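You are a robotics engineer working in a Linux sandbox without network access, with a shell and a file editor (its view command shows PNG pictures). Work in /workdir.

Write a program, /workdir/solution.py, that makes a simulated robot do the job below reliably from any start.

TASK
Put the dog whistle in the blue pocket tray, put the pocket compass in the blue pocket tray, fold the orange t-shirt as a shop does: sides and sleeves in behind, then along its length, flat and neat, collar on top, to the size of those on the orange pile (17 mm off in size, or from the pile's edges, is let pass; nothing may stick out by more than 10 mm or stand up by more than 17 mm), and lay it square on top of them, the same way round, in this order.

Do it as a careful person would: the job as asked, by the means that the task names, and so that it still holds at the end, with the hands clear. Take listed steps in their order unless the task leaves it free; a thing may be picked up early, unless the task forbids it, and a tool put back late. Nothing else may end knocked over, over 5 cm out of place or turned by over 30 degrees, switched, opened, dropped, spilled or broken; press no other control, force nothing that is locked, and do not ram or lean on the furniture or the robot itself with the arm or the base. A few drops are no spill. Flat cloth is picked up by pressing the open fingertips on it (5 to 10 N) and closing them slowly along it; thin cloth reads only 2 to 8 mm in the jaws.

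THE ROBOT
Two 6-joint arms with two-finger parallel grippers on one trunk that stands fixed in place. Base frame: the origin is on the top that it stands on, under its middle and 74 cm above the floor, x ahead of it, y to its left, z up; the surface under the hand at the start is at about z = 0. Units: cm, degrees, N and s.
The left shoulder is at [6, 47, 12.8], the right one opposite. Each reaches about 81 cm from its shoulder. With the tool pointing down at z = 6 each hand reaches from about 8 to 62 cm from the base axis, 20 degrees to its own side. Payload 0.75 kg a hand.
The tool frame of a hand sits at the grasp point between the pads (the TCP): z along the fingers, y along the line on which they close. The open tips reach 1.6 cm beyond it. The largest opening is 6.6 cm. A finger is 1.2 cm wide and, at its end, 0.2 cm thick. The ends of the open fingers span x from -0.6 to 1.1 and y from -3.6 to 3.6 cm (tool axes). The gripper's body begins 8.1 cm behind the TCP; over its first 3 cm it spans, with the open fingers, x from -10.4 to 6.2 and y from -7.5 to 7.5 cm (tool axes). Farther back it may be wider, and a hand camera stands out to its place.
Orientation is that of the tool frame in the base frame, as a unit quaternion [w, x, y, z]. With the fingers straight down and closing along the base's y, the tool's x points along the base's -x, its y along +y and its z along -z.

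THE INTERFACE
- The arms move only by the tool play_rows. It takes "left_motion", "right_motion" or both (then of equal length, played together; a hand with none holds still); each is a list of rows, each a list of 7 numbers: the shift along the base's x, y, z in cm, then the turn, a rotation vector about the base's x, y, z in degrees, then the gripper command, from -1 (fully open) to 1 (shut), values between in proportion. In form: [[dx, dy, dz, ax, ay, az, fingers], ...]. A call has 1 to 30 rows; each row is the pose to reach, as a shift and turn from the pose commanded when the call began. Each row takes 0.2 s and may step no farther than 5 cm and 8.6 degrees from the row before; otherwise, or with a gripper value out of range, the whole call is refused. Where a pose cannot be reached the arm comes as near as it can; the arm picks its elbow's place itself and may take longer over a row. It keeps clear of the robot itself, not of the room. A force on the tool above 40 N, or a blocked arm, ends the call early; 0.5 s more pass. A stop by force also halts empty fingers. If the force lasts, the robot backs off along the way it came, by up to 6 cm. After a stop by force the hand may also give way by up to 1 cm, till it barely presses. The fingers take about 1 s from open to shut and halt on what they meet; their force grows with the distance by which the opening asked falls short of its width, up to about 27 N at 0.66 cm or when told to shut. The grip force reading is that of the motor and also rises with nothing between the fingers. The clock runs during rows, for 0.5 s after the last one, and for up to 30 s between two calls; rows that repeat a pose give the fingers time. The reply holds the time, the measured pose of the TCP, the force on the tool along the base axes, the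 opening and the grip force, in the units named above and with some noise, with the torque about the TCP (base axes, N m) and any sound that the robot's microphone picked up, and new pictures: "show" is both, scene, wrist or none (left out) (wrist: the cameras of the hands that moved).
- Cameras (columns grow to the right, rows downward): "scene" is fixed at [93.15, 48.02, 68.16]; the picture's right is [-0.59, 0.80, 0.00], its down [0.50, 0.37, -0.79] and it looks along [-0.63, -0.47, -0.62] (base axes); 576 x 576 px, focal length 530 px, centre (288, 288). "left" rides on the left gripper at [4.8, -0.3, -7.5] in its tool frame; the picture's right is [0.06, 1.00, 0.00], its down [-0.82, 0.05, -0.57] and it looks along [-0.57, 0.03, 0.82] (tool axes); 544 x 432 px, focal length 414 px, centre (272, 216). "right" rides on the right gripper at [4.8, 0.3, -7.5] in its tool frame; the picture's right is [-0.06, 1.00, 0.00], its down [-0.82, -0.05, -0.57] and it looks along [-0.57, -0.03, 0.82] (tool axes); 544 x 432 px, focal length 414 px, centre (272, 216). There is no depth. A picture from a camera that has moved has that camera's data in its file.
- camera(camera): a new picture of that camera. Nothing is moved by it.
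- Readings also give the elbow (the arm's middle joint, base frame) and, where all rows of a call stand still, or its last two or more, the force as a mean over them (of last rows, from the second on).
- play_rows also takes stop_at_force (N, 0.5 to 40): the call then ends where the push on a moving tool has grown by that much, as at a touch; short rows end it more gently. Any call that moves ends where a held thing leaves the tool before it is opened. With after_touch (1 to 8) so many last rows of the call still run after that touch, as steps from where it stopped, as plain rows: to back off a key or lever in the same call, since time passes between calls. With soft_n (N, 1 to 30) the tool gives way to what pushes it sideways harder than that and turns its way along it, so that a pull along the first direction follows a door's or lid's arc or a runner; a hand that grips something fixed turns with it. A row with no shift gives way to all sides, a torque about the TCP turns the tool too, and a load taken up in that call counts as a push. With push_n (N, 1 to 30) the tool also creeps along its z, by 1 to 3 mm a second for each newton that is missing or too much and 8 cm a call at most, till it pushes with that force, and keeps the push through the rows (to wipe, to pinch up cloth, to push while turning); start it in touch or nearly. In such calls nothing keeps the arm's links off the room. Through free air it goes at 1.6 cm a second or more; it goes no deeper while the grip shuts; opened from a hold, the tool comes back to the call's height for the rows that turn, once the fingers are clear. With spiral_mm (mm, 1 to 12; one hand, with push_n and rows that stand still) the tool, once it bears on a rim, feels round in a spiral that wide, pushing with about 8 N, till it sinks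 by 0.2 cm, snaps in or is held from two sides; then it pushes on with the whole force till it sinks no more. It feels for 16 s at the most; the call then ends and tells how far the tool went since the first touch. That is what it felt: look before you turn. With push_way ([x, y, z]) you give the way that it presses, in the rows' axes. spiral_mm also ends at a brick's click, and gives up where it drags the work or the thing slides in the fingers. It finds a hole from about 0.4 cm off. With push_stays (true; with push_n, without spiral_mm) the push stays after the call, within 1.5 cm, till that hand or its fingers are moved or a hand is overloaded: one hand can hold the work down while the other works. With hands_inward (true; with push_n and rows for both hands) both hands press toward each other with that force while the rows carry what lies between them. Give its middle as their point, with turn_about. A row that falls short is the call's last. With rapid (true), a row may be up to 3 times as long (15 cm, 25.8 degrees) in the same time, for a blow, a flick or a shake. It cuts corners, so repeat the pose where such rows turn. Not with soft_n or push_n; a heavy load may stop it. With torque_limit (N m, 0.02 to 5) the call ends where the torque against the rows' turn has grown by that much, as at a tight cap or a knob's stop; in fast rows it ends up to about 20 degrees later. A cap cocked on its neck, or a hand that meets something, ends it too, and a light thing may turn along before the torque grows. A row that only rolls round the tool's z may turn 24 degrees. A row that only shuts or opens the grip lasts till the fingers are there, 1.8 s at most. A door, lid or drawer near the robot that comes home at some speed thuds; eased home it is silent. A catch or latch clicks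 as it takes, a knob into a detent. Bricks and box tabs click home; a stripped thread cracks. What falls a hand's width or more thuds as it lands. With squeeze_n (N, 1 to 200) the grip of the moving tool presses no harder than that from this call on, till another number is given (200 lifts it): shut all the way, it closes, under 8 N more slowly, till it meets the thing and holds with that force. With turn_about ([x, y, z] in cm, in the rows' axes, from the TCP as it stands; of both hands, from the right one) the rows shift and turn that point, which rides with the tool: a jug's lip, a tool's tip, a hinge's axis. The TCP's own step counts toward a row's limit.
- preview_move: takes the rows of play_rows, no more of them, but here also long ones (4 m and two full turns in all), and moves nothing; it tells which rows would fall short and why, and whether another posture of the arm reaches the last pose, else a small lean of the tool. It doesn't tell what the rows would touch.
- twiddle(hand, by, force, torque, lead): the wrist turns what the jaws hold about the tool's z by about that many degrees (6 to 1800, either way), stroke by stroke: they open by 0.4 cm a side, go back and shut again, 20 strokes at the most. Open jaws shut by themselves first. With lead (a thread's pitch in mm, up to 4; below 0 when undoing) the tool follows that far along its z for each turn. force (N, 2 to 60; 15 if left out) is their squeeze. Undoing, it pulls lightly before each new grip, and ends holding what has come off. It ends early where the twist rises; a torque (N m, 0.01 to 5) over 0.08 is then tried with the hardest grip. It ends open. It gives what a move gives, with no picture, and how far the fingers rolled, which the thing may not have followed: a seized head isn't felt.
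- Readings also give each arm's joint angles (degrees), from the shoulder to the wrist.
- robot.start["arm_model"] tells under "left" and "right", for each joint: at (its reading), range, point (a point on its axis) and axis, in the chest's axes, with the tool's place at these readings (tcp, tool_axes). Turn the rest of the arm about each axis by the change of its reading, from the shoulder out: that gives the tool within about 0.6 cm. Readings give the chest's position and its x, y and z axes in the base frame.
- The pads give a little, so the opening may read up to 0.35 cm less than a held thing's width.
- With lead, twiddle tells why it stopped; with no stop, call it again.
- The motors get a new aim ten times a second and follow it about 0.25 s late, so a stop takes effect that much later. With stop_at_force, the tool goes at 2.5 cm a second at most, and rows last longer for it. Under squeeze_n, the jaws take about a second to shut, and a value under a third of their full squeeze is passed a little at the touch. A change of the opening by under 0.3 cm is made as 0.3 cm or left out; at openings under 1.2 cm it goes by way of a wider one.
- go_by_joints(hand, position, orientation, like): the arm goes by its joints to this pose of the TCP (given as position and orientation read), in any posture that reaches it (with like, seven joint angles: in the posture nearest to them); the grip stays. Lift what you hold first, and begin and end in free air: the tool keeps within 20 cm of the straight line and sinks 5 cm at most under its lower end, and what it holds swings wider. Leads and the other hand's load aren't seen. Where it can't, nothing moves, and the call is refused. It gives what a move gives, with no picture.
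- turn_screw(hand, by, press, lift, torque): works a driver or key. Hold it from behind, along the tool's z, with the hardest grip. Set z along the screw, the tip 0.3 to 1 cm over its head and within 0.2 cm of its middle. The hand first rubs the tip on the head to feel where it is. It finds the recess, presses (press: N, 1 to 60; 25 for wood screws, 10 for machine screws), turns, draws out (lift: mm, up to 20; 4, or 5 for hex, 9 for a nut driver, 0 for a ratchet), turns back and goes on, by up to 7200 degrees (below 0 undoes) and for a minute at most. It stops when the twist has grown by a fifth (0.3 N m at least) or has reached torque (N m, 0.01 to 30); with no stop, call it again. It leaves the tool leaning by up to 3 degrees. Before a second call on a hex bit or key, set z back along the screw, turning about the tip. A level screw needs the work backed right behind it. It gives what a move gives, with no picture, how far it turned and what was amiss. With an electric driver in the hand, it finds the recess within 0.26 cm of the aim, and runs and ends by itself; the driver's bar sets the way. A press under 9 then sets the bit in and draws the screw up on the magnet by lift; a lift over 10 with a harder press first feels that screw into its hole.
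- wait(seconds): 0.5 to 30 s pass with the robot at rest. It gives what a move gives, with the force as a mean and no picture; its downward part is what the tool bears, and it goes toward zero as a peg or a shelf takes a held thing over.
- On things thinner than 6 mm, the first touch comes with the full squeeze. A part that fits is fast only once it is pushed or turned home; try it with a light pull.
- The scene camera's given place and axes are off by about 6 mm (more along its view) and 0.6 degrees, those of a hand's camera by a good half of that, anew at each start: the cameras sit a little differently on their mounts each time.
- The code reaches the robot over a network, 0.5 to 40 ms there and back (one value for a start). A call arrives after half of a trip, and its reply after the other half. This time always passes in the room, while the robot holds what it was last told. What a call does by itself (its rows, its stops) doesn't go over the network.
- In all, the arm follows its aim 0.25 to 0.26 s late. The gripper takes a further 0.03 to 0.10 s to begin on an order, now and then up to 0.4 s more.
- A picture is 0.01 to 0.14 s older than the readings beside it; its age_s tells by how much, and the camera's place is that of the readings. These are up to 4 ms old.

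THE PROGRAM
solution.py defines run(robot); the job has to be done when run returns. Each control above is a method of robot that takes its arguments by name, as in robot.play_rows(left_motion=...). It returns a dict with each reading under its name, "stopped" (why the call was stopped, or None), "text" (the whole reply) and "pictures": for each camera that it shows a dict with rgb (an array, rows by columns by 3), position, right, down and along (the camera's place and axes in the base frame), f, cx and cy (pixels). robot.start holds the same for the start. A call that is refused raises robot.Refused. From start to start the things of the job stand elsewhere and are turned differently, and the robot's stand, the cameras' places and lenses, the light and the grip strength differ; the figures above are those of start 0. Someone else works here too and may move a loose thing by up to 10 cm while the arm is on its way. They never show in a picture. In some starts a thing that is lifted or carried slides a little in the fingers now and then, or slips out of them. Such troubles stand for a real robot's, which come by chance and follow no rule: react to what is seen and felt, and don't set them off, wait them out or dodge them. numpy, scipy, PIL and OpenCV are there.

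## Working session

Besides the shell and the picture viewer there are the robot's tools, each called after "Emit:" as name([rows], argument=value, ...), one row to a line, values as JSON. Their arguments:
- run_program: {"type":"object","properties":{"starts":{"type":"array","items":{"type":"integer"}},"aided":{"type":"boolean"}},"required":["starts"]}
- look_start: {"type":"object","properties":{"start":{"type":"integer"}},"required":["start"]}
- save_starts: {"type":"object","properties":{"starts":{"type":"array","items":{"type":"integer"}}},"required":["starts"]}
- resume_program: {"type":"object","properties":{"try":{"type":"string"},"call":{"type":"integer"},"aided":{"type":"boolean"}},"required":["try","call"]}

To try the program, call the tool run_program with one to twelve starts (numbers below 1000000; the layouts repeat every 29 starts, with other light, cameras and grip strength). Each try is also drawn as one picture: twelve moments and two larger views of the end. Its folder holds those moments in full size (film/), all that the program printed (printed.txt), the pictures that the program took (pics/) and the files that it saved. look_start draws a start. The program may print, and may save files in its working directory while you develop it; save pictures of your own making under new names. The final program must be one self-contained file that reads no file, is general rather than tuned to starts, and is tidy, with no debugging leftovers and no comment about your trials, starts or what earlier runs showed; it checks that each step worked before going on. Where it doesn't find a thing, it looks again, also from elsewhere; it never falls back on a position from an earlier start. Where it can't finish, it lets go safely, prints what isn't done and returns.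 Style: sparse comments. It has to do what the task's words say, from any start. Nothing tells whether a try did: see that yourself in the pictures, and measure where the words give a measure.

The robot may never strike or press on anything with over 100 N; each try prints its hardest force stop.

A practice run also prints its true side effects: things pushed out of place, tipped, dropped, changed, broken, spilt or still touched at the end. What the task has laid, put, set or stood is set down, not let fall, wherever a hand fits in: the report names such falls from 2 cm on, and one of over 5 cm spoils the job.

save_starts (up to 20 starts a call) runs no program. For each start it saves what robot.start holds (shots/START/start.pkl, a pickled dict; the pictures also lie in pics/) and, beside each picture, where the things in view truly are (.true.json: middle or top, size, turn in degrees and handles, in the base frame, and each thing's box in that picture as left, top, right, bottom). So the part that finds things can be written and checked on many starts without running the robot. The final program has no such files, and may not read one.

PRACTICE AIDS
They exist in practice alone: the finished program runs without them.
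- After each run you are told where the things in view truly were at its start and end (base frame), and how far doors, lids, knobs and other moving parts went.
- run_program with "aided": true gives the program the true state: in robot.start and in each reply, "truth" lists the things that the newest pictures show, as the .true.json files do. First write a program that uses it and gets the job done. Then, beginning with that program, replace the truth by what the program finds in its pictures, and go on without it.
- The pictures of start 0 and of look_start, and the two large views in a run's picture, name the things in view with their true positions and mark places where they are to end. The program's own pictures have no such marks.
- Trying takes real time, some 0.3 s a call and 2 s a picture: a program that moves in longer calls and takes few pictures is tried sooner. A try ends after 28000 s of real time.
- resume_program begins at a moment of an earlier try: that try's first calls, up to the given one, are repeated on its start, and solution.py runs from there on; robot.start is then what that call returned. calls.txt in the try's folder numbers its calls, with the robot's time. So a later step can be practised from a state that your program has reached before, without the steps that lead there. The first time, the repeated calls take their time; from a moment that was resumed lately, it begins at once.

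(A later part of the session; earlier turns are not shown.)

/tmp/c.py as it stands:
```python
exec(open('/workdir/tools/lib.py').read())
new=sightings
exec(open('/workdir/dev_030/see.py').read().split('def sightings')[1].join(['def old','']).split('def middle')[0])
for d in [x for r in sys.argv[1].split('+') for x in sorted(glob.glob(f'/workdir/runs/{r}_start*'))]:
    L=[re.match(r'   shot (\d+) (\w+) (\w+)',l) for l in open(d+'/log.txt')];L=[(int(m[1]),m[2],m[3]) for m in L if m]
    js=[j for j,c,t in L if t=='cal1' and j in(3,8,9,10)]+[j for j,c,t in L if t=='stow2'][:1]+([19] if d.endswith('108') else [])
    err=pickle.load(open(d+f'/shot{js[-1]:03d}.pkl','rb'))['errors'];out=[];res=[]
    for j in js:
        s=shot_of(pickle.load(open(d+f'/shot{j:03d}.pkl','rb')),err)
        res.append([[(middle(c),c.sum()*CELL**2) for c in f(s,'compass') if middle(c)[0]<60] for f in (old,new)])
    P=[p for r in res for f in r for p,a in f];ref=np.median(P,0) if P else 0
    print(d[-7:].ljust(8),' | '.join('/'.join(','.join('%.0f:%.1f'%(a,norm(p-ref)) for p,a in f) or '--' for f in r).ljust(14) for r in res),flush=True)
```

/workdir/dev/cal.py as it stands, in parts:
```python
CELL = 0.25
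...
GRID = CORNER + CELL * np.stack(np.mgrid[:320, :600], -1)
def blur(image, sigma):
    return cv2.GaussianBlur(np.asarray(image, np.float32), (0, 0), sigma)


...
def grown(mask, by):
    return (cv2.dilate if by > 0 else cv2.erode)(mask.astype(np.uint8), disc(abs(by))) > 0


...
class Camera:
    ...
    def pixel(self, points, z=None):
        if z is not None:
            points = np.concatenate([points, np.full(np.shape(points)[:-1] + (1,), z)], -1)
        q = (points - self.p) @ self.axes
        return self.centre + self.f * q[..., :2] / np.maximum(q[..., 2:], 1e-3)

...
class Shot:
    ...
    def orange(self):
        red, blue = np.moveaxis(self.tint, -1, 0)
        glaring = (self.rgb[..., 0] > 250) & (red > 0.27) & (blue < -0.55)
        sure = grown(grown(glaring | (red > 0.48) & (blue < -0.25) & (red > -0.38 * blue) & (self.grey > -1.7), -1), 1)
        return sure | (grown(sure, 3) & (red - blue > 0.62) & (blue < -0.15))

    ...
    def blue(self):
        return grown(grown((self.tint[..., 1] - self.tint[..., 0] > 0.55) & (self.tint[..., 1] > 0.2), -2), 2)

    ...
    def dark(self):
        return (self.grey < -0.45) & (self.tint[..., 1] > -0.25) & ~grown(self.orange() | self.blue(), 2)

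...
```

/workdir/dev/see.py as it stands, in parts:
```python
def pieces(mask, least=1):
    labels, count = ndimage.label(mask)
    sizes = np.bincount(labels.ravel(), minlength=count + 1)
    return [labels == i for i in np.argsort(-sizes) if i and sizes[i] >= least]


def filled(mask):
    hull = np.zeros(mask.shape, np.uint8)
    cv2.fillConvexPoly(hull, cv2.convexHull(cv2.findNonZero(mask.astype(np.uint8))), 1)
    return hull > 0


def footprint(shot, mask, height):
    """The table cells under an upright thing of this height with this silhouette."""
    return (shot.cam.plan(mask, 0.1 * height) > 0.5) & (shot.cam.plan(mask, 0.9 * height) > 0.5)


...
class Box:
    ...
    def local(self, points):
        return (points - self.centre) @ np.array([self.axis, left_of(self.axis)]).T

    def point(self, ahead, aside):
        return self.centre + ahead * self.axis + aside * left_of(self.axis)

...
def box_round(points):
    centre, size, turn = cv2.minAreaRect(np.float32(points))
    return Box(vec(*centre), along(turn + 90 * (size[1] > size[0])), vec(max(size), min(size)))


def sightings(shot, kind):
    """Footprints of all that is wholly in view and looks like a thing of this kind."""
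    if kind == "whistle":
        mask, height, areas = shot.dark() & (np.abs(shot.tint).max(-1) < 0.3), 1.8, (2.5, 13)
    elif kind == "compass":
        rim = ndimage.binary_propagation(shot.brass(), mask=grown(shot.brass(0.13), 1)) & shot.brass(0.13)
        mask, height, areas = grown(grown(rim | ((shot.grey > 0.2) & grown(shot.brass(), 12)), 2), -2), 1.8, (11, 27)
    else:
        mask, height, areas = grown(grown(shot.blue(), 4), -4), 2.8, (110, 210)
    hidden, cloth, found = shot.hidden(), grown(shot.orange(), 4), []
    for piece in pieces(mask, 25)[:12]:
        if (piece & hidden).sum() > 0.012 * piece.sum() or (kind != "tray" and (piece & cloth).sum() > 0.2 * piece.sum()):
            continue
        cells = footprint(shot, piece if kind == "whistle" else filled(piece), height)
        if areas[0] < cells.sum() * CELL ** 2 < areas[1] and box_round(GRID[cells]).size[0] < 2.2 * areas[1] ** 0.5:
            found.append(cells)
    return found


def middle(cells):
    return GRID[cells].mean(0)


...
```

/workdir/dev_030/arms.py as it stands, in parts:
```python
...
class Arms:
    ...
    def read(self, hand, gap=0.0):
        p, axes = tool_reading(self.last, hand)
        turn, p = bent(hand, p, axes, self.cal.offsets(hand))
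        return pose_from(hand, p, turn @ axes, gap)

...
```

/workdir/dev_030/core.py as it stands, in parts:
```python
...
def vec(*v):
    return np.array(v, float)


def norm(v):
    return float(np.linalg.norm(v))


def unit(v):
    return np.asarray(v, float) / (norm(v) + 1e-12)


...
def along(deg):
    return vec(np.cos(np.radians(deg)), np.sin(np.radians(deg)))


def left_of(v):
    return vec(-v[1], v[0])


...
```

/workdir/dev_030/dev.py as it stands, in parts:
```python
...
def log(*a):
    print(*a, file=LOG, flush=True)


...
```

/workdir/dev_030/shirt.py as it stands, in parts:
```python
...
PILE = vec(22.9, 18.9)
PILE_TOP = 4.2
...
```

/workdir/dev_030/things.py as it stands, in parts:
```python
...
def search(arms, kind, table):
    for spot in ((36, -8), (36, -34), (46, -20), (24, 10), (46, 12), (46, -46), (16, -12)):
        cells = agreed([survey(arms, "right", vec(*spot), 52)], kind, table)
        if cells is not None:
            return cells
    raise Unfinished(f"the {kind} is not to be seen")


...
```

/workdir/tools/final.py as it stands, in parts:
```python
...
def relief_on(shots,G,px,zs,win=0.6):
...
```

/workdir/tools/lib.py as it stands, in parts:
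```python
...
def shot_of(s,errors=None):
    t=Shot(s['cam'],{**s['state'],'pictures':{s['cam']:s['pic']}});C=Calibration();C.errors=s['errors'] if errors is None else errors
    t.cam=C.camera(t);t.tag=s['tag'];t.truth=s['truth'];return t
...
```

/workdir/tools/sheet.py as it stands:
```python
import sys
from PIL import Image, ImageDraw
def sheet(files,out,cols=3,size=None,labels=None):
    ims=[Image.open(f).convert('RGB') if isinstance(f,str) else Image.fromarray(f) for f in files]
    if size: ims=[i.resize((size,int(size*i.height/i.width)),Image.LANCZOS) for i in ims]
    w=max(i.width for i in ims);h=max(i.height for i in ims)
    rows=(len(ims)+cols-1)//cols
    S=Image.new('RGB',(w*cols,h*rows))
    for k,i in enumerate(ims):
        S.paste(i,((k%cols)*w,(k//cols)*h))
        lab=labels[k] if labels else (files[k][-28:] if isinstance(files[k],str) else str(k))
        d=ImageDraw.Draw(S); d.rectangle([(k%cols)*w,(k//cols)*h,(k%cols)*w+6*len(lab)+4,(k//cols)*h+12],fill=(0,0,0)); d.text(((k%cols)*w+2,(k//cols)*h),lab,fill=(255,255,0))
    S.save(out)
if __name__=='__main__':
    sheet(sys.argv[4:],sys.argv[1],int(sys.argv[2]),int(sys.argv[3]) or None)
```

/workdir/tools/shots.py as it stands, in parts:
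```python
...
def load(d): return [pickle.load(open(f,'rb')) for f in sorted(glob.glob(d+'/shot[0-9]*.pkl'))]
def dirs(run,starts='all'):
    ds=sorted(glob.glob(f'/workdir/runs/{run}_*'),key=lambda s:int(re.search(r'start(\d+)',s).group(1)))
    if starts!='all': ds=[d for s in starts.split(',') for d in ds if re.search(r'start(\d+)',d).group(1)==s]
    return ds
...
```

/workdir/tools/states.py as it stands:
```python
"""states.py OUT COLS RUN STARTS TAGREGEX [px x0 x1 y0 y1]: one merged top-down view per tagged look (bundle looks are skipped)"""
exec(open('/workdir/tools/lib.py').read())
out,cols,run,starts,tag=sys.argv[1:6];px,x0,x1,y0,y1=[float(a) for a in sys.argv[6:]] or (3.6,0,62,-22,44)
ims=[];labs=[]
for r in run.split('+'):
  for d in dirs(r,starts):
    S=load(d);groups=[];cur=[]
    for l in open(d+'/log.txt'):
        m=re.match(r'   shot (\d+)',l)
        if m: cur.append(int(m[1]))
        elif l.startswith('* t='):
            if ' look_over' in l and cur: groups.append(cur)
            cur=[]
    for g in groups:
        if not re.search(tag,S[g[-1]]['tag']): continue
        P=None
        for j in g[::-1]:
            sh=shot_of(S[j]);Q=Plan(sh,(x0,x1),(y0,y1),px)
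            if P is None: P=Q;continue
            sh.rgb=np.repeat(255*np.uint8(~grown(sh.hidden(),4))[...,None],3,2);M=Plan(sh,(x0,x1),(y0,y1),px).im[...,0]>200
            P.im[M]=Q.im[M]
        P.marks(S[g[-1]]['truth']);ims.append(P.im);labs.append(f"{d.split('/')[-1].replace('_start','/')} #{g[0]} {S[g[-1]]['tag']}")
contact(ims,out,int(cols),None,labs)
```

View /workdir/view/a.png

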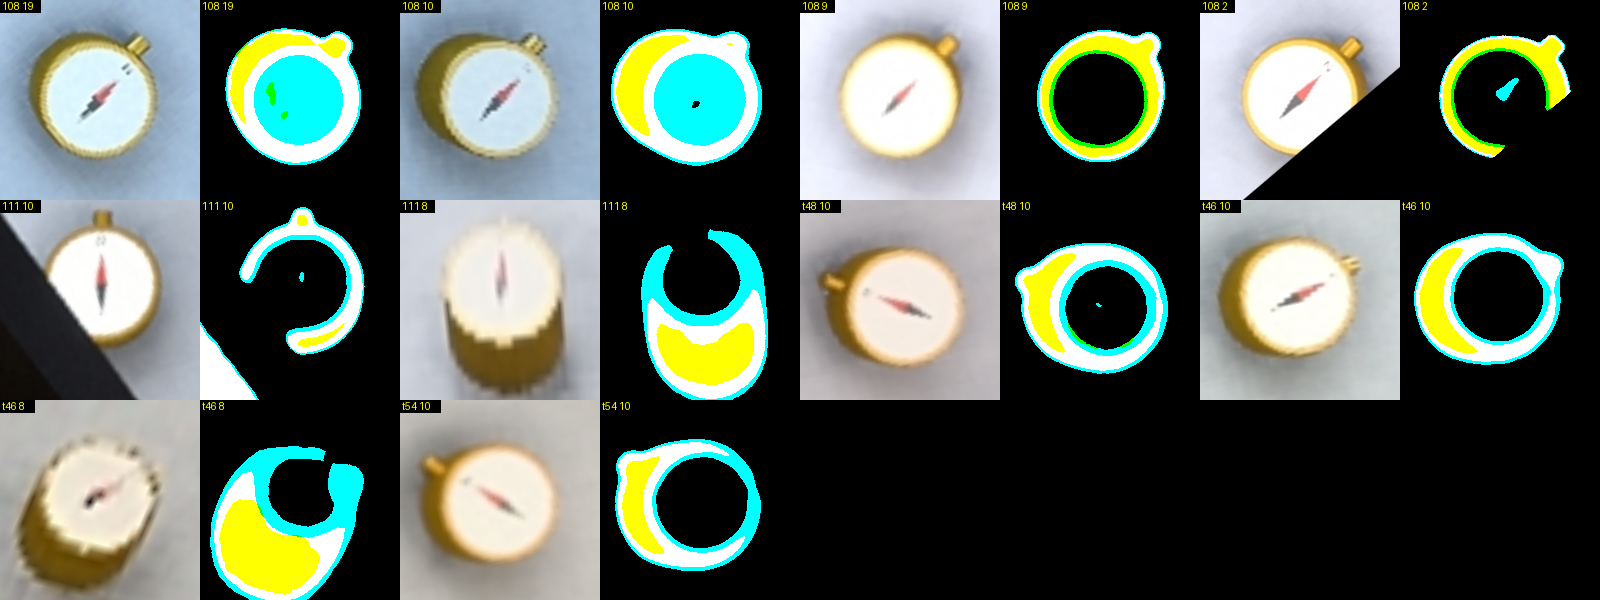

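View /workdir/view/b.png

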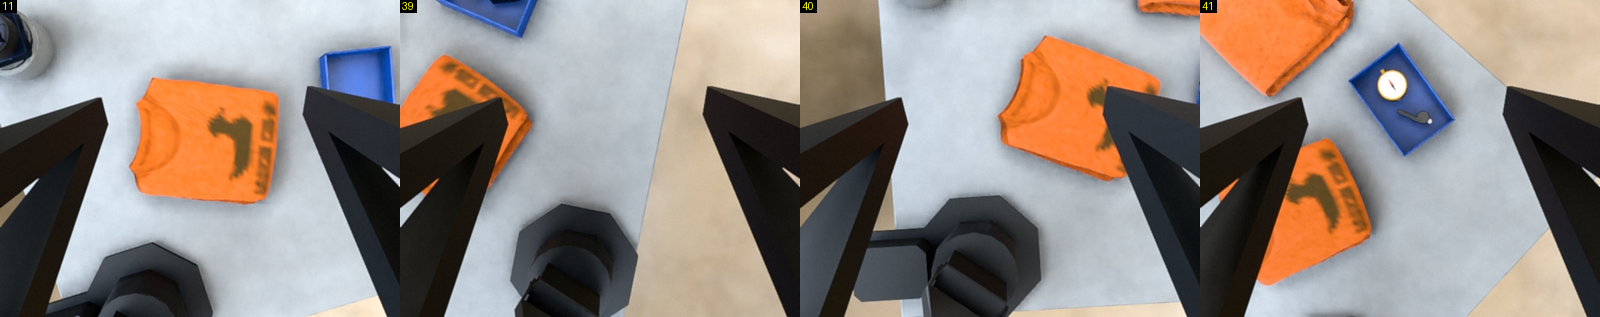

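```bash
cd /workdir/dev; export OMP_NUM_THREADS=1; cp ../dev_030/cal.py cal.py; cp ../dev_030/see.py see.py; python - <<'E'
s=open('see.py').read()
a=s.index('def sightings');b=s.index('def middle')
s=s[:a]+'''def likenesses(shot, kind):
    """Masks of what has the colours of this kind of thing, the most generous first."""
    if kind == "whistle":
        return [shot.dark() & (np.abs(shot.tint).max(-1) < 0.3)]
    if kind == "tray":
        return [grown(grown(shot.blue(), 4), -4)]
    brass, beside_cloth = shot.brass(), grown(shot.orange(), 4)
    rims = [ndimage.binary_propagation(brass, mask=(shot.tint[..., 1] < -pale) & (shot.grey > -0.7) & ~beside_cloth) for pale in (0.11, 0.2)]
    return [grown(grown(rim | brass | ((shot.grey > 0.2) & grown(brass, 12)), 2), -2) for rim in (*rims, brass)]


def sightings(shot, kind):
    """Footprints of all that is wholly in view and looks like a thing of this kind."""
    height, least, most = {"whistle": (1.8, 2.5, 13), "compass": (1.8, 11, 27), "tray": (2.8, 110, 210)}[kind]
    hidden, cloth, found = shot.hidden(), grown(shot.orange(), 4), []
    for mask in likenesses(shot, kind):
        for piece in pieces(mask, 25)[:12]:
            if (piece & hidden).sum() > 0.012 * piece.sum() or (kind != "tray" and (piece & cloth).sum() > 0.2 * piece.sum()):
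                continue
            cells = footprint(shot, piece if kind == "whistle" else filled(piece), height)
            if least < cells.sum() * CELL ** 2 < most and box_round(GRID[cells]).size[0] < 2.2 * most ** 0.5:
                found.append(cells)
        if found:
            break
    return found


'''+s[b:]
open('see.py','w').write(s)
E
cd ..; python /tmp/c.py 030+027 > /tmp/c1 & python /tmp/c.py 029+028 > /tmp/c2; wait; cat /tmp/c1 /tmp/c2
cat > tools/hmap.py <<'E'
"""hmap.py OUT COLS RUN STARTS piled|back: height maps of the misfit looks (no truth needed)"""
import sys
src=open('/workdir/tools/final.py').read().split("if __name__")[0];exec(src)
out,cols,run,starts,which=sys.argv[1:6];ims=[];labs=[];px=.11
for r in run.split('+'):
  for d in dirs(r,starts):
    last=[]
    for l in open(d+'/log.txt'):
        m=re.match(r'   shot (\d+) (\w+) (\w+)',l)
        if m: last=(last+[(int(m[1]),m[3])])[-2:]
        m=re.search(r't=(\S+) misfit Box\(\[([^]]*)\] (-?\d+) ',l)
        if not m or last[-1][1]!=which: continue
        box=Box(vec(*m[2].split()),along(float(m[3])),PILE)
        g=[pickle.load(open(d+f'/shot{j:03d}.pkl','rb')) for j,_ in last];sh=[shot_of(s) for s in g]
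        a,b=np.meshgrid(np.arange(14,-14,-px),np.arange(12,-12,-px),indexing='ij');G=box.centre+a[...,None]*box.axis+b[...,None]*left_of(box.axis)
        z,sc=relief_on(sh,G,px,np.arange(2,10.2,.1));z=z-4.2
        c=cv2.applyColorMap(np.uint8(np.clip(z/5,0,1)*255),cv2.COLORMAP_JET)[...,::-1].copy();c[sc<.25]=0
        inner=(np.abs(a)<9.5)&(np.abs(b)<8)&(sc>.3)
        T=[t for s in g for t in s['truth'] or [] if t['name']=='orange t-shirt']
        lab=d.split('start')[-1]+f" t{float(m[1]):.0f} med {np.median(z[inner]):.1f} p99 {np.percentile(z[inner],99):.1f}"+(f" T{T[0]['top_z']-4.2:.1f}" if T else '');print(lab,'valid %.2f'%(inner.sum()*px*px/304))
        ims.append(c);labs.append(lab)
contact(ims,out,int(cols),None,labs)
E
python tools/hmap.py view/b.png 7 030 101,102,103,105,106,107,109,110,111,112 back
```

```text
tart101  16:0.3/19:0.3  | 14:0.3/17:0.5  | 11:0.6/21:0.1  | 15:0.4/21:0.1  | 19:0.1/20:0.1 
tart102  16:0.3/20:0.1  | 16:0.1/20:0.2  | 15:0.3/21:0.0  | 11:0.7/22:0.1  | 19:0.0/21:0.1 
tart103  13:0.3/15:0.3  | --/18:0.3      | 12:0.6/21:0.2  | --/18:0.1      | 18:0.2/20:0.2 
tart104  12:0.6/16:0.4  | 13:0.4/21:0.0  | --/21:0.1      | --/21:0.0      | 18:0.2/21:0.2 
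tart105  13:0.7/20:0.0  | 14:0.3/18:0.5  | 12:0.6/22:0.0  | 15:0.2/22:0.0  | 18:0.0/21:0.0 
tart106  --/--          | 16:0.0/21:0.2  | 16:0.2/22:0.1  | 14:0.4/22:0.1  | 19:0.0/21:0.0 
tart107  --/--          | 12:0.3/17:0.4  | --/21:0.0      | 11:0.7/21:0.1  | 19:0.1/20:0.1 
tart108  --/--          | --/21:0.0      | --/20:0.0      | --/21:0.0      | --/22:0.0      | --/21:0.0     
tart109  16:0.2/16:0.2  | 14:0.3/21:0.3  | 14:0.3/21:0.0  | 13:0.6/22:0.1  | 19:0.0/21:0.1 
tart110  13:0.4/16:0.3  | 15:0.3/21:0.1  | 17:0.1/22:0.1  | 12:0.6/17:0.4  | 19:0.2/21:0.2 
tart111  --/--          | --/--          | --/--          | --/--          | 19:0.0/20:0.0 
tart112  --/--          | 15:0.2/21:0.0  | --/21:0.0      | --/18:0.3      | 18:0.0/20:0.0 
start29  --/--          | 13:0.2/18:0.1  | --/21:0.0      | --/21:0.0      | 18:0.1/21:0.1 
start30  --/--          | 13:0.5/16:0.7  | 13:0.4/20:0.0  | --/--          | 19:0.0/21:0.0 
start31  --/--          | 15:0.2/18:0.4  | 14:0.3/22:0.1  | 16:0.3/22:0.0  | 19:0.0/21:0.0 
start32  17:0.0/20:0.1  | --/12:0.7      | --/20:0.0      | 12:0.5/12:0.5  | 19:0.0/20:0.0 
start34  --/--          | 15:0.3/18:0.3  | 15:0.3/21:0.1  | 14:0.4/22:0.1  | 18:0.0/20:0.0 
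start37  14:0.3/18:0.1  | 15:0.1/18:0.3  | 16:0.2/21:0.1  | 12:0.5/21:0.1  | 19:0.2/21:0.2 
start38  13:0.3/15:0.2  | 16:0.3/21:0.2  | 14:0.3/18:0.2  | 11:0.5/17:0.2  | 18:0.1/20:0.1 
start39  --/19:0.2      | 14:0.1/17:0.3  | 11:0.5/15:0.4  | --/20:0.1      | 18:0.2/20:0.1 
start40  12:0.6/20:0.0  | 14:0.3/18:0.5  | 16:0.1/22:0.0  | --/22:0.0      | 19:0.2/20:0.2 
start41  14:0.1/17:0.1  | --/19:0.1      | --/14:0.6      | --/16:0.2      | 19:0.5/20:0.5 
start49  --/--          | 14:0.2/17:0.3  | 16:0.3/22:0.1  | 17:0.2/22:0.1  | 19:0.0/21:0.1 
start56  --/--          | 24:37.2,12:0.6/24:37.2,18:0.5 | --/21:0.0      | 15:0.4/22:0.1  | 19:0.2/21:0.2 
tart100  13:0.5/17:0.3  | 16:0.1/22:0.2  | 14:0.4/17:0.5  | 16:0.1/20:0.1  | 19:0.1/21:0.1 
start33  17:0.1/20:0.0  | 13:0.2/19:0.2  | 12:0.5/21:0.1  | 16:0.2/21:0.0  | 19:0.2/20:0.1 
start35  --/--          | 13:0.5/17:0.5  | 14:0.3/21:0.1  | 13:0.6/22:0.1  | 18:0.0/20:0.0 
start36  16:0.1/18:0.1  | 15:0.2/20:0.0  | --/20:0.2      | 12:0.6/21:0.2  | 19:0.1/20:0.1 
start48  --/--          | --/17:0.4      | --/21:0.0      | --/21:0.1      | 18:0.2/20:0.2 
start57  18:0.0/21:0.0  | 14:0.2/18:0.3  | 16:0.2/21:0.0  | 18:0.1/22:0.1  | 19:0.0/21:0.0 
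start59  --/--          | 13:0.2/16:0.5  | 14:0.2/21:0.1  | --/--          | 19:0.2/21:0.2 
start61  17:0.1/20:0.0  | 16:0.1/19:0.3  | 12:0.5/21:0.0  | --/--          | 19:0.1/21:0.1 
start71  16:0.3/20:0.1  | 15:0.1/19:0.2  | 14:0.4/20:0.2  | 16:0.1/21:0.1  | 19:0.1/21:0.1 
start72  14:0.3/16:0.4  | 15:0.3/21:0.1  | 14:0.4/21:0.1  | 13:0.3/20:0.1  | 19:0.1/20:0.1 
start76  18:0.1/20:0.1  | 16:0.1/21:0.1  | --/22:0.1      | 18:0.1/21:0.1  | 19:0.0/21:0.1 
start81  15:0.3/17:0.2  | 14:0.6/22:0.1  | --/18:0.1      | 12:0.6/17:0.4  | 19:0.1/21:0.0 
start42  15:0.3/19:0.2  | 15:0.2/20:0.3  | 15:0.4/20:0.4  | 16:0.0/20:0.1  | 19:0.2/21:0.2 
start43  14:0.3/16:0.4  | 14:0.2/18:0.3  | 12:0.4/21:0.2  | 12:0.5/19:0.1  | 19:0.2/20:0.2 
start44  14:0.5/20:0.0  | 16:0.1/18:0.0  | 13:0.4/18:0.1  | --/22:0.1      | 19:0.1/21:0.1 
start45  14:0.4/15:0.4  | 16:0.1/20:0.2  | 11:0.5/20:0.1  | 14:0.3/18:0.2  | 19:0.2/21:0.2 
start46  --/18:0.3      | --/14:1.0      | --/21:0.0      | --/21:0.0      | 19:0.2/21:0.2 
start47  15:0.4/20:0.0  | --/20:0.2      | 11:0.7/21:0.0  | 16:0.2/22:0.1  | 19:0.1/20:0.1 
start50  --/--          | 12:0.4/17:0.5  | --/22:0.1      | 14:0.5/22:0.2  | 18:0.0/21:0.1 
start51  16:0.3/16:0.3  | 15:0.2/19:0.3  | 14:0.3/21:0.0  | --/22:0.0      | 19:0.0/21:0.0 
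start52  16:0.1/19:0.1  | 16:0.1/20:0.2  | --/19:0.2      | 13:0.4/18:0.2  | 19:0.2/20:0.2 
start53  --/--          | 14:0.2/19:0.2  | --/--          | --/21:0.2      | 18:0.0/20:0.0 
start54  --/--          | --/18:0.4      | --/21:0.0      | --/20:0.1      | 18:0.0/20:0.0 
start55  --/--          | 13:0.4/16:0.6  | 14:0.3/21:0.1  | 12:0.7/22:0.0  | 19:0.1/21:0.1 
101 t735 med 1.6 p99 5.4 valid 0.97
102 t470 med 2.6 p99 4.3 valid 0.87
103 t415 med 2.4 p99 3.5 valid 0.94
105 t423 med 2.5 p99 5.5 valid 0.95
105 t1061 med 2.5 p99 5.9 valid 0.94
106 t398 med 2.4 p99 5.9 valid 0.93
107 t843 med 2.6 p99 3.3 valid 0.96
107 t1219 med 2.6 p99 3.3 valid 0.96
109 t393 med 2.9 p99 3.5 valid 0.96
109 t1175 med 2.6 p99 3.7 valid 0.94
110 t379 med 2.5 p99 3.4 valid 0.98
111 t415 med 2.7 p99 5.4 valid 0.83
112 t524 med 2.4 p99 3.3 valid 0.90
```

View /workdir/view/b.png

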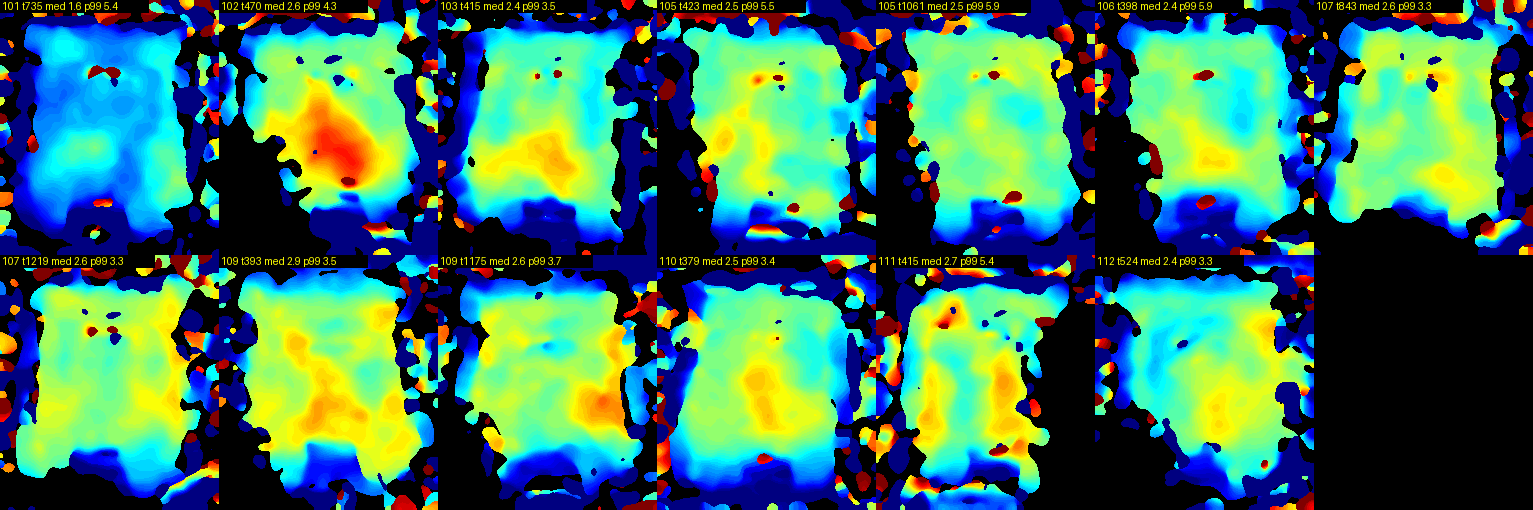

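```bash
cd /workdir; export OMP_NUM_THREADS=1; cat > /tmp/r.py <<'E'
exec(open('/workdir/tools/lib.py').read())
def relief(shots, pile, step=0.125):
    """Places on top of the stack, and how far each stands above the rest, from two pictures taken side by side."""
    ahead, aside = np.mgrid[-9:11.5:step, -9:9:step][..., None]
    spots, heights, scores = pile.point(ahead, aside), PILE_TOP + np.arange(0, 6, 0.1), []
    baseline = unit(pile.local(shots[1].cam.p[:2]) - pile.local(shots[0].cam.p[:2]))
    greys = [np.dstack([blur(np.log(shot.rgb.mean(-1) + 4), 0.9), ~shot.hidden()]).astype(np.float32) for shot in shots]
    for z in heights:
        both = 1
        for shot, grey in zip(shots, greys):
            grey, seen = np.moveaxis(cv2.remap(grey, *np.moveaxis(np.float32(shot.cam.pixel(spots, z)), -1, 0), cv2.INTER_LINEAR), -1, 0)
            slope = np.dstack(np.gradient(grey)) @ baseline
            both = both * seen * np.clip(slope / np.sqrt(blur(slope ** 2, 0.4 / step) + 1e-9), -2, 2)
        scores.append(blur(both, 0.7 / step))
    top = ndimage.median_filter(heights[np.argmax(scores, 0)], 9)
    sure = grown(np.max(scores, 0) > float(os.environ.get('TH',.3)), -2)
    return spots,top,sure,np.max(scores,0)
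out,cols,run,starts,which=sys.argv[1:6];ims=[];labs=[]
for r in run.split('+'):
  for d in sorted(glob.glob(f'/workdir/runs/{r}_start*')):
    last=[]
    for l in open(d+'/log.txt'):
        m=re.match(r'   shot (\d+) (\w+) (\w+)',l)
        if m: last=(last+[(int(m[1]),m[3])])[-2:]
        m=re.search(r't=(\S+) misfit Box\(\[([^]]*)\] (-?\d+) ',l)
        if not m or last[-1][1]!=which: continue
        box=Box(vec(*m[2].split()),along(float(m[3])),PILE)
        g=[pickle.load(open(d+f'/shot{j:03d}.pkl','rb')) for j,_ in last];sh=[shot_of(s) for s in g]
        t0=time.time();spots,z,sure,sc=relief(sh,box);z=z-4.2;t0=time.time()-t0
        c=cv2.applyColorMap(np.uint8(np.clip(z/5,0,1)*255),cv2.COLORMAP_JET)[...,::-1].copy();c[~sure]=0
        T=[t for s in g for t in s['truth'] or [] if t['name']=='orange t-shirt']
        lab=d.split('start')[-1]+f" m{np.median(z[sure]):.1f} +{z[sure].max()-np.median(z[sure]):.1f}"+(f" T{T[0]['top_z']-4.2:.1f}" if T else '');print(lab,'valid %.2f sc %.2f %.1fs'%(sure.mean(),np.median(sc),t0),box.local(spots[sure][z[sure].argmax()]),'base %.1f'%norm(sh[0].cam.p-sh[1].cam.p))
        ims.append(cv2.resize(c[::-1,::-1],None,fx=1.3,fy=1.3));labs.append(lab)
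contact(ims,out,int(cols),None,labs)
E
python /tmp/r.py view/a.png 9 029+030 x back
```

```text
100 m2.2 +3.7 T3.7 valid 0.89 sc 0.61 0.3s [-1.6 -9. ] base 16.3
33 m2.3 +3.6 T3.5 valid 0.83 sc 0.60 0.3s [10.4 -7.7] base 15.8
35 m2.4 +3.5 T3.2 valid 0.90 sc 0.64 0.3s [10.2 -9. ] base 16.2
36 m2.8 +3.1 T3.6 valid 0.80 sc 0.56 0.3s [9.1 8.8] base 15.8
48 m2.3 +3.6 T3.2 valid 0.88 sc 0.65 0.3s [ 9.1 -9. ] base 16.3
57 m2.3 +3.6 T3.2 valid 0.76 sc 0.62 0.3s [10.6 -7. ] base 15.6
59 m2.6 +3.3 T3.2 valid 0.75 sc 0.60 0.3s [ 9.4 -8.3] base 15.7
61 m2.6 +3.2 T3.3 valid 0.81 sc 0.64 0.3s [11.   3.1] base 16.1
72 m2.2 +3.7 T3.6 valid 0.92 sc 0.65 0.3s [11.   4.7] base 16.3
76 m2.7 +3.2 T3.5 valid 0.82 sc 0.63 0.3s [ 9.4 -9. ] base 15.6
81 m2.4 +3.5 T3.2 valid 0.86 sc 0.65 0.3s [ 9. -9.] base 16.5
81 m2.3 +3.1 T2.9 valid 0.92 sc 0.67 0.3s [11.1 -2.5] base 16.2
101 m1.6 +4.3 valid 0.86 sc 0.63 0.3s [10.7 -6.9] base 16.3
102 m2.6 +3.3 valid 0.79 sc 0.60 0.3s [11.  -1.8] base 15.9
103 m2.4 +3.1 valid 0.81 sc 0.57 0.3s [ 9. -9.] base 16.0
105 m2.5 +3.4 valid 0.85 sc 0.64 0.3s [11. -5.] base 15.8
105 m2.5 +3.4 valid 0.83 sc 0.66 0.3s [10.   8.2] base 15.9
106 m2.4 +3.5 valid 0.84 sc 0.62 0.3s [ 9.5 -9. ] base 15.9
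107 m2.6 +3.3 valid 0.88 sc 0.64 0.3s [ 9. -9.] base 16.1
107 m2.6 +3.3 valid 0.86 sc 0.65 0.3s [10.3  8.4] base 15.7
109 m2.9 +2.8 valid 0.89 sc 0.62 0.3s [ 9.4 -7.6] base 16.3
109 m2.6 +1.1 valid 0.80 sc 0.55 0.3s [-3.9 -8.6] base 18.7
110 m2.5 +3.4 valid 0.86 sc 0.63 0.3s [10.2  7.4] base 16.4
111 m2.6 +3.3 valid 0.74 sc 0.54 0.3s [-9.   8.5] base 15.7
112 m2.3 +3.6 valid 0.81 sc 0.64 0.3s [5.9 7.1] base 17.5
```

View /workdir/view/a.png

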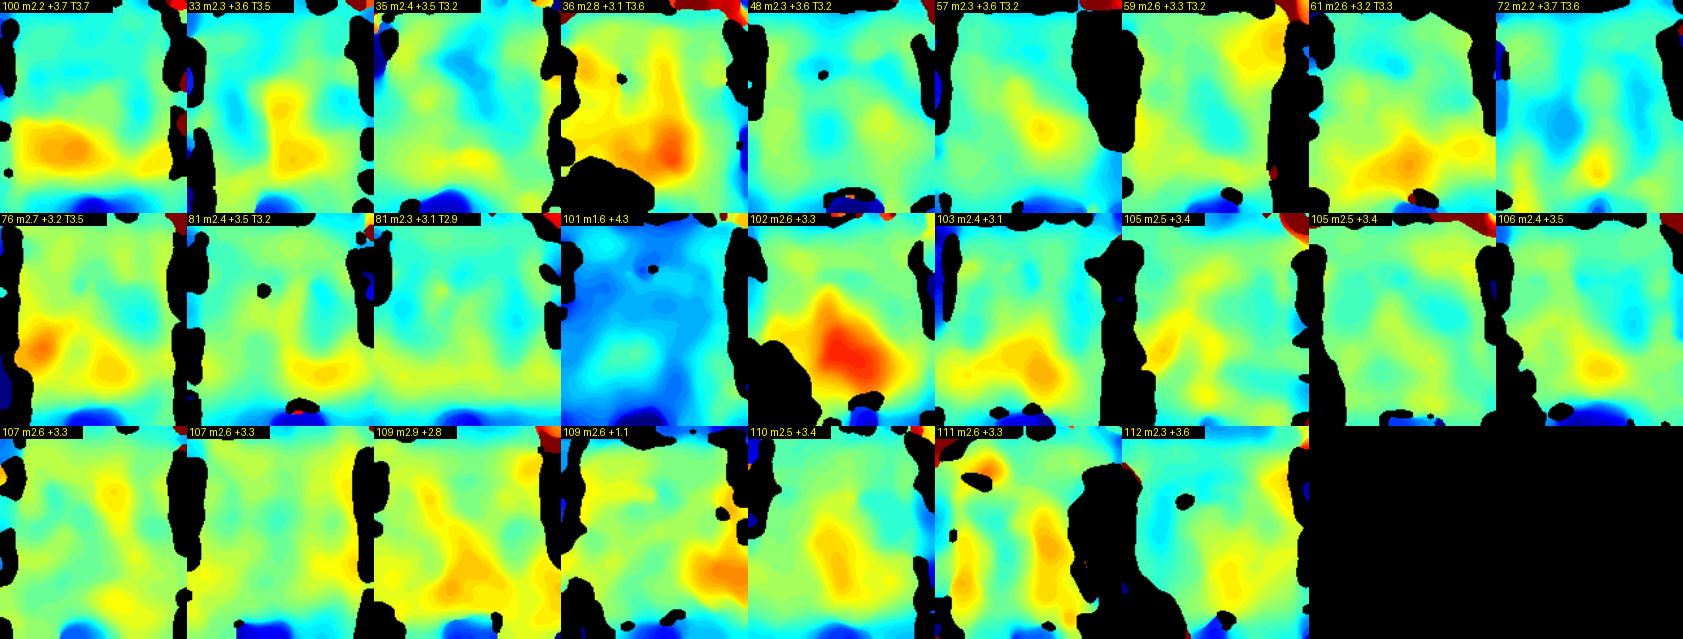

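```bash
cd /workdir; for k in 101 102 103 104 105 106 107 109 110 111 112; do echo -n "$k: "; grep -E '^\* t=\S+ (shake_out|lay_by_cuffs|lay_by_hem|fetch|fold_right|fold_left|fold_length|lay_on_pile|take_off|as_half|as_strip|as_packet|pick_up|set_down|bring_nearer)' runs/030_start$k/log.txt | python3 -c "
import sys,re
o=[]
for l in sys.stdin:
    w=l.split();n=w[2]
    if n.startswith('as_'):
        if l.rstrip().endswith('None'): o.append('!'+n)
    elif 'FAILED' in l: o.append(n.split('_')[-1]+'['+l.split('FAILED')[1].strip()+']')
    elif n not in('pick_up','set_down'): o.append({'shake_out':'shake','lay_on_pile':'LAY'+w[1][1:]}.get(n,n.split('_')[-1]))
print(' '.join(o))"; done; grep -c "out of reach" runs/030_start*/log.txt | tr '\n' ' '; grep -h -i "sound" runs/030_start*/log.txt | head
```

```text
101: up[the hand is empty] shake cuffs hem right left length LAY=372.0 off shake cuffs hem right left length LAY=674.4
102: shake cuffs shake hem right left length LAY=405.1
103: shake cuffs hem right left length LAY=351.5
104: shake cuffs hem right left length
105: shake hem hem right left length LAY=357.6 off shake hem hem hem shake shake hem hem shake cuffs hem right left length LAY=997.6
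106: shake cuffs hem right left length LAY=331.9
107: shake hem right left length LAY=325.7 off shake shake hem hem shake cuffs hem right left length LAY=781.1 off shake shake cuffs hem right left length LAY=1159.9
109: shake hem right left length LAY=327.9 off shake hem hem hem shake cuffs hem right left length LAY=853.3 off shake hem right left length LAY=1112.3
110: shake hem right left length LAY=314.6
111: shake cuffs hem right left length LAY=347.2
112: shake hem right !as_half shake cuffs hem right left length LAY=460.9
runs/030_start101/log.txt:0 runs/030_start102/log.txt:0 runs/030_start103/log.txt:0 runs/030_start104/log.txt:8 runs/030_start105/log.txt:2 runs/030_start106/log.txt:0 runs/030_start107/log.txt:1 runs/030_start108/log.txt:0 runs/030_start109/log.txt:0 runs/030_start110/log.txt:0 runs/030_start111/log.txt:0 runs/030_start112/log.txt:0 
```

```bash
cd /workdir; export OMP_NUM_THREADS=1; python tools/states.py view/a.png 8 030 105,107,109 'hem|shake' 2>&1 | tail -3; grep -A1 -E "look_over" runs/030_start105/log.txt | grep "lie Lie" | cut -c1-120 | head -20
```

```text
*    lie Lie([24.7 22.5] 354) match 0.30 hem 0.00 Box([37.9 29.8] 50 [27.9 19.8])
*    lie Lie([6.5 9.4] -0) match 0.68 hem 1.00 Box([32.5  9.3] 92 [48.8 35.3])
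*    lie Lie([56.1  0.8] 175) match 0.77 hem 0.82 Box([34.5  5.4] 177 [43.7 42.8])
*    lie Lie([55.9 14.4] 180) match 0.73 hem 1.00 Box([34.2 14.3] 1 [43.7 39.3])
*    lie Lie([56.6 -3.4] 176) match 0.52 hem 0.62 Box([35.  6.] 178 [44.4 30.3])
*    lie Lie([ 27.1 -35.4] 88) match 0.29 hem 0.79 Box([34.5 -0.7] 176 [44.1 16.6])
*    lie Lie([52.9 32.8] 266) match 0.38 hem 0.87 Box([45.1 -1.5] 176 [21.  16.8])
*    lie Lie([37.3 16.7] 59) match 0.21 hem 0.00 Box([31.9 34.9] 113 [19.6 14.3])
*    lie Lie([-0.  -1.9] 24) match 0.34 hem 0.75 Box([24.7  6.1] 36 [38.9 31.1])
*    lie Lie([55.8  5.2] 184) match 0.67 hem 0.99 Box([33.5 -0.4] 0 [41.5 38.2])
*    lie Lie([55.7  2.9] 181) match 0.69 hem 1.00 Box([33.9  1.3] 1 [42.1 35.2])
*    lie Lie([55.5  3.4] 181) match 0.70 hem 1.00 Box([33.8  1.9] 180 [42.  35.8])
*    lie Lie([37.8 21.2] 225) match 0.38 hem 0.18 Box([31.7  5. ] 91 [46.2 30.9])
*    lie Lie([-3.4 11.7] 357) match 0.33 hem 0.87 Box([27.3 10.7] 89 [46.3 25.5])
*    lie Lie([55.2  3.2] 181) match 0.78 hem 0.87 Box([33.3  1.4] 87 [44.3 42.8])
*    lie Lie([56.6 13.1] 179) match 0.73 hem 1.00 Box([34.7 13.2] 179 [43.3 39.8])
*    lie Lie([38.2 24.6] 222) match 0.46 hem 0.11 Box([27.7 10.1] 103 [46.7 32.4])
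*    lie Lie([0.1 7.6] 9) match 0.41 hem 0.86 Box([29.7  9.5] 93 [46.8 29.2])
*    lie Lie([55.2  4.2] 181) match 0.62 hem 0.94 Box([33.9  4.8] 178 [44.  39.7])
*    lie Lie([56.1 -2.6] 179) match 0.39 hem 0.54 Box([34.3  4.6] 178 [44.2 28.3])
```

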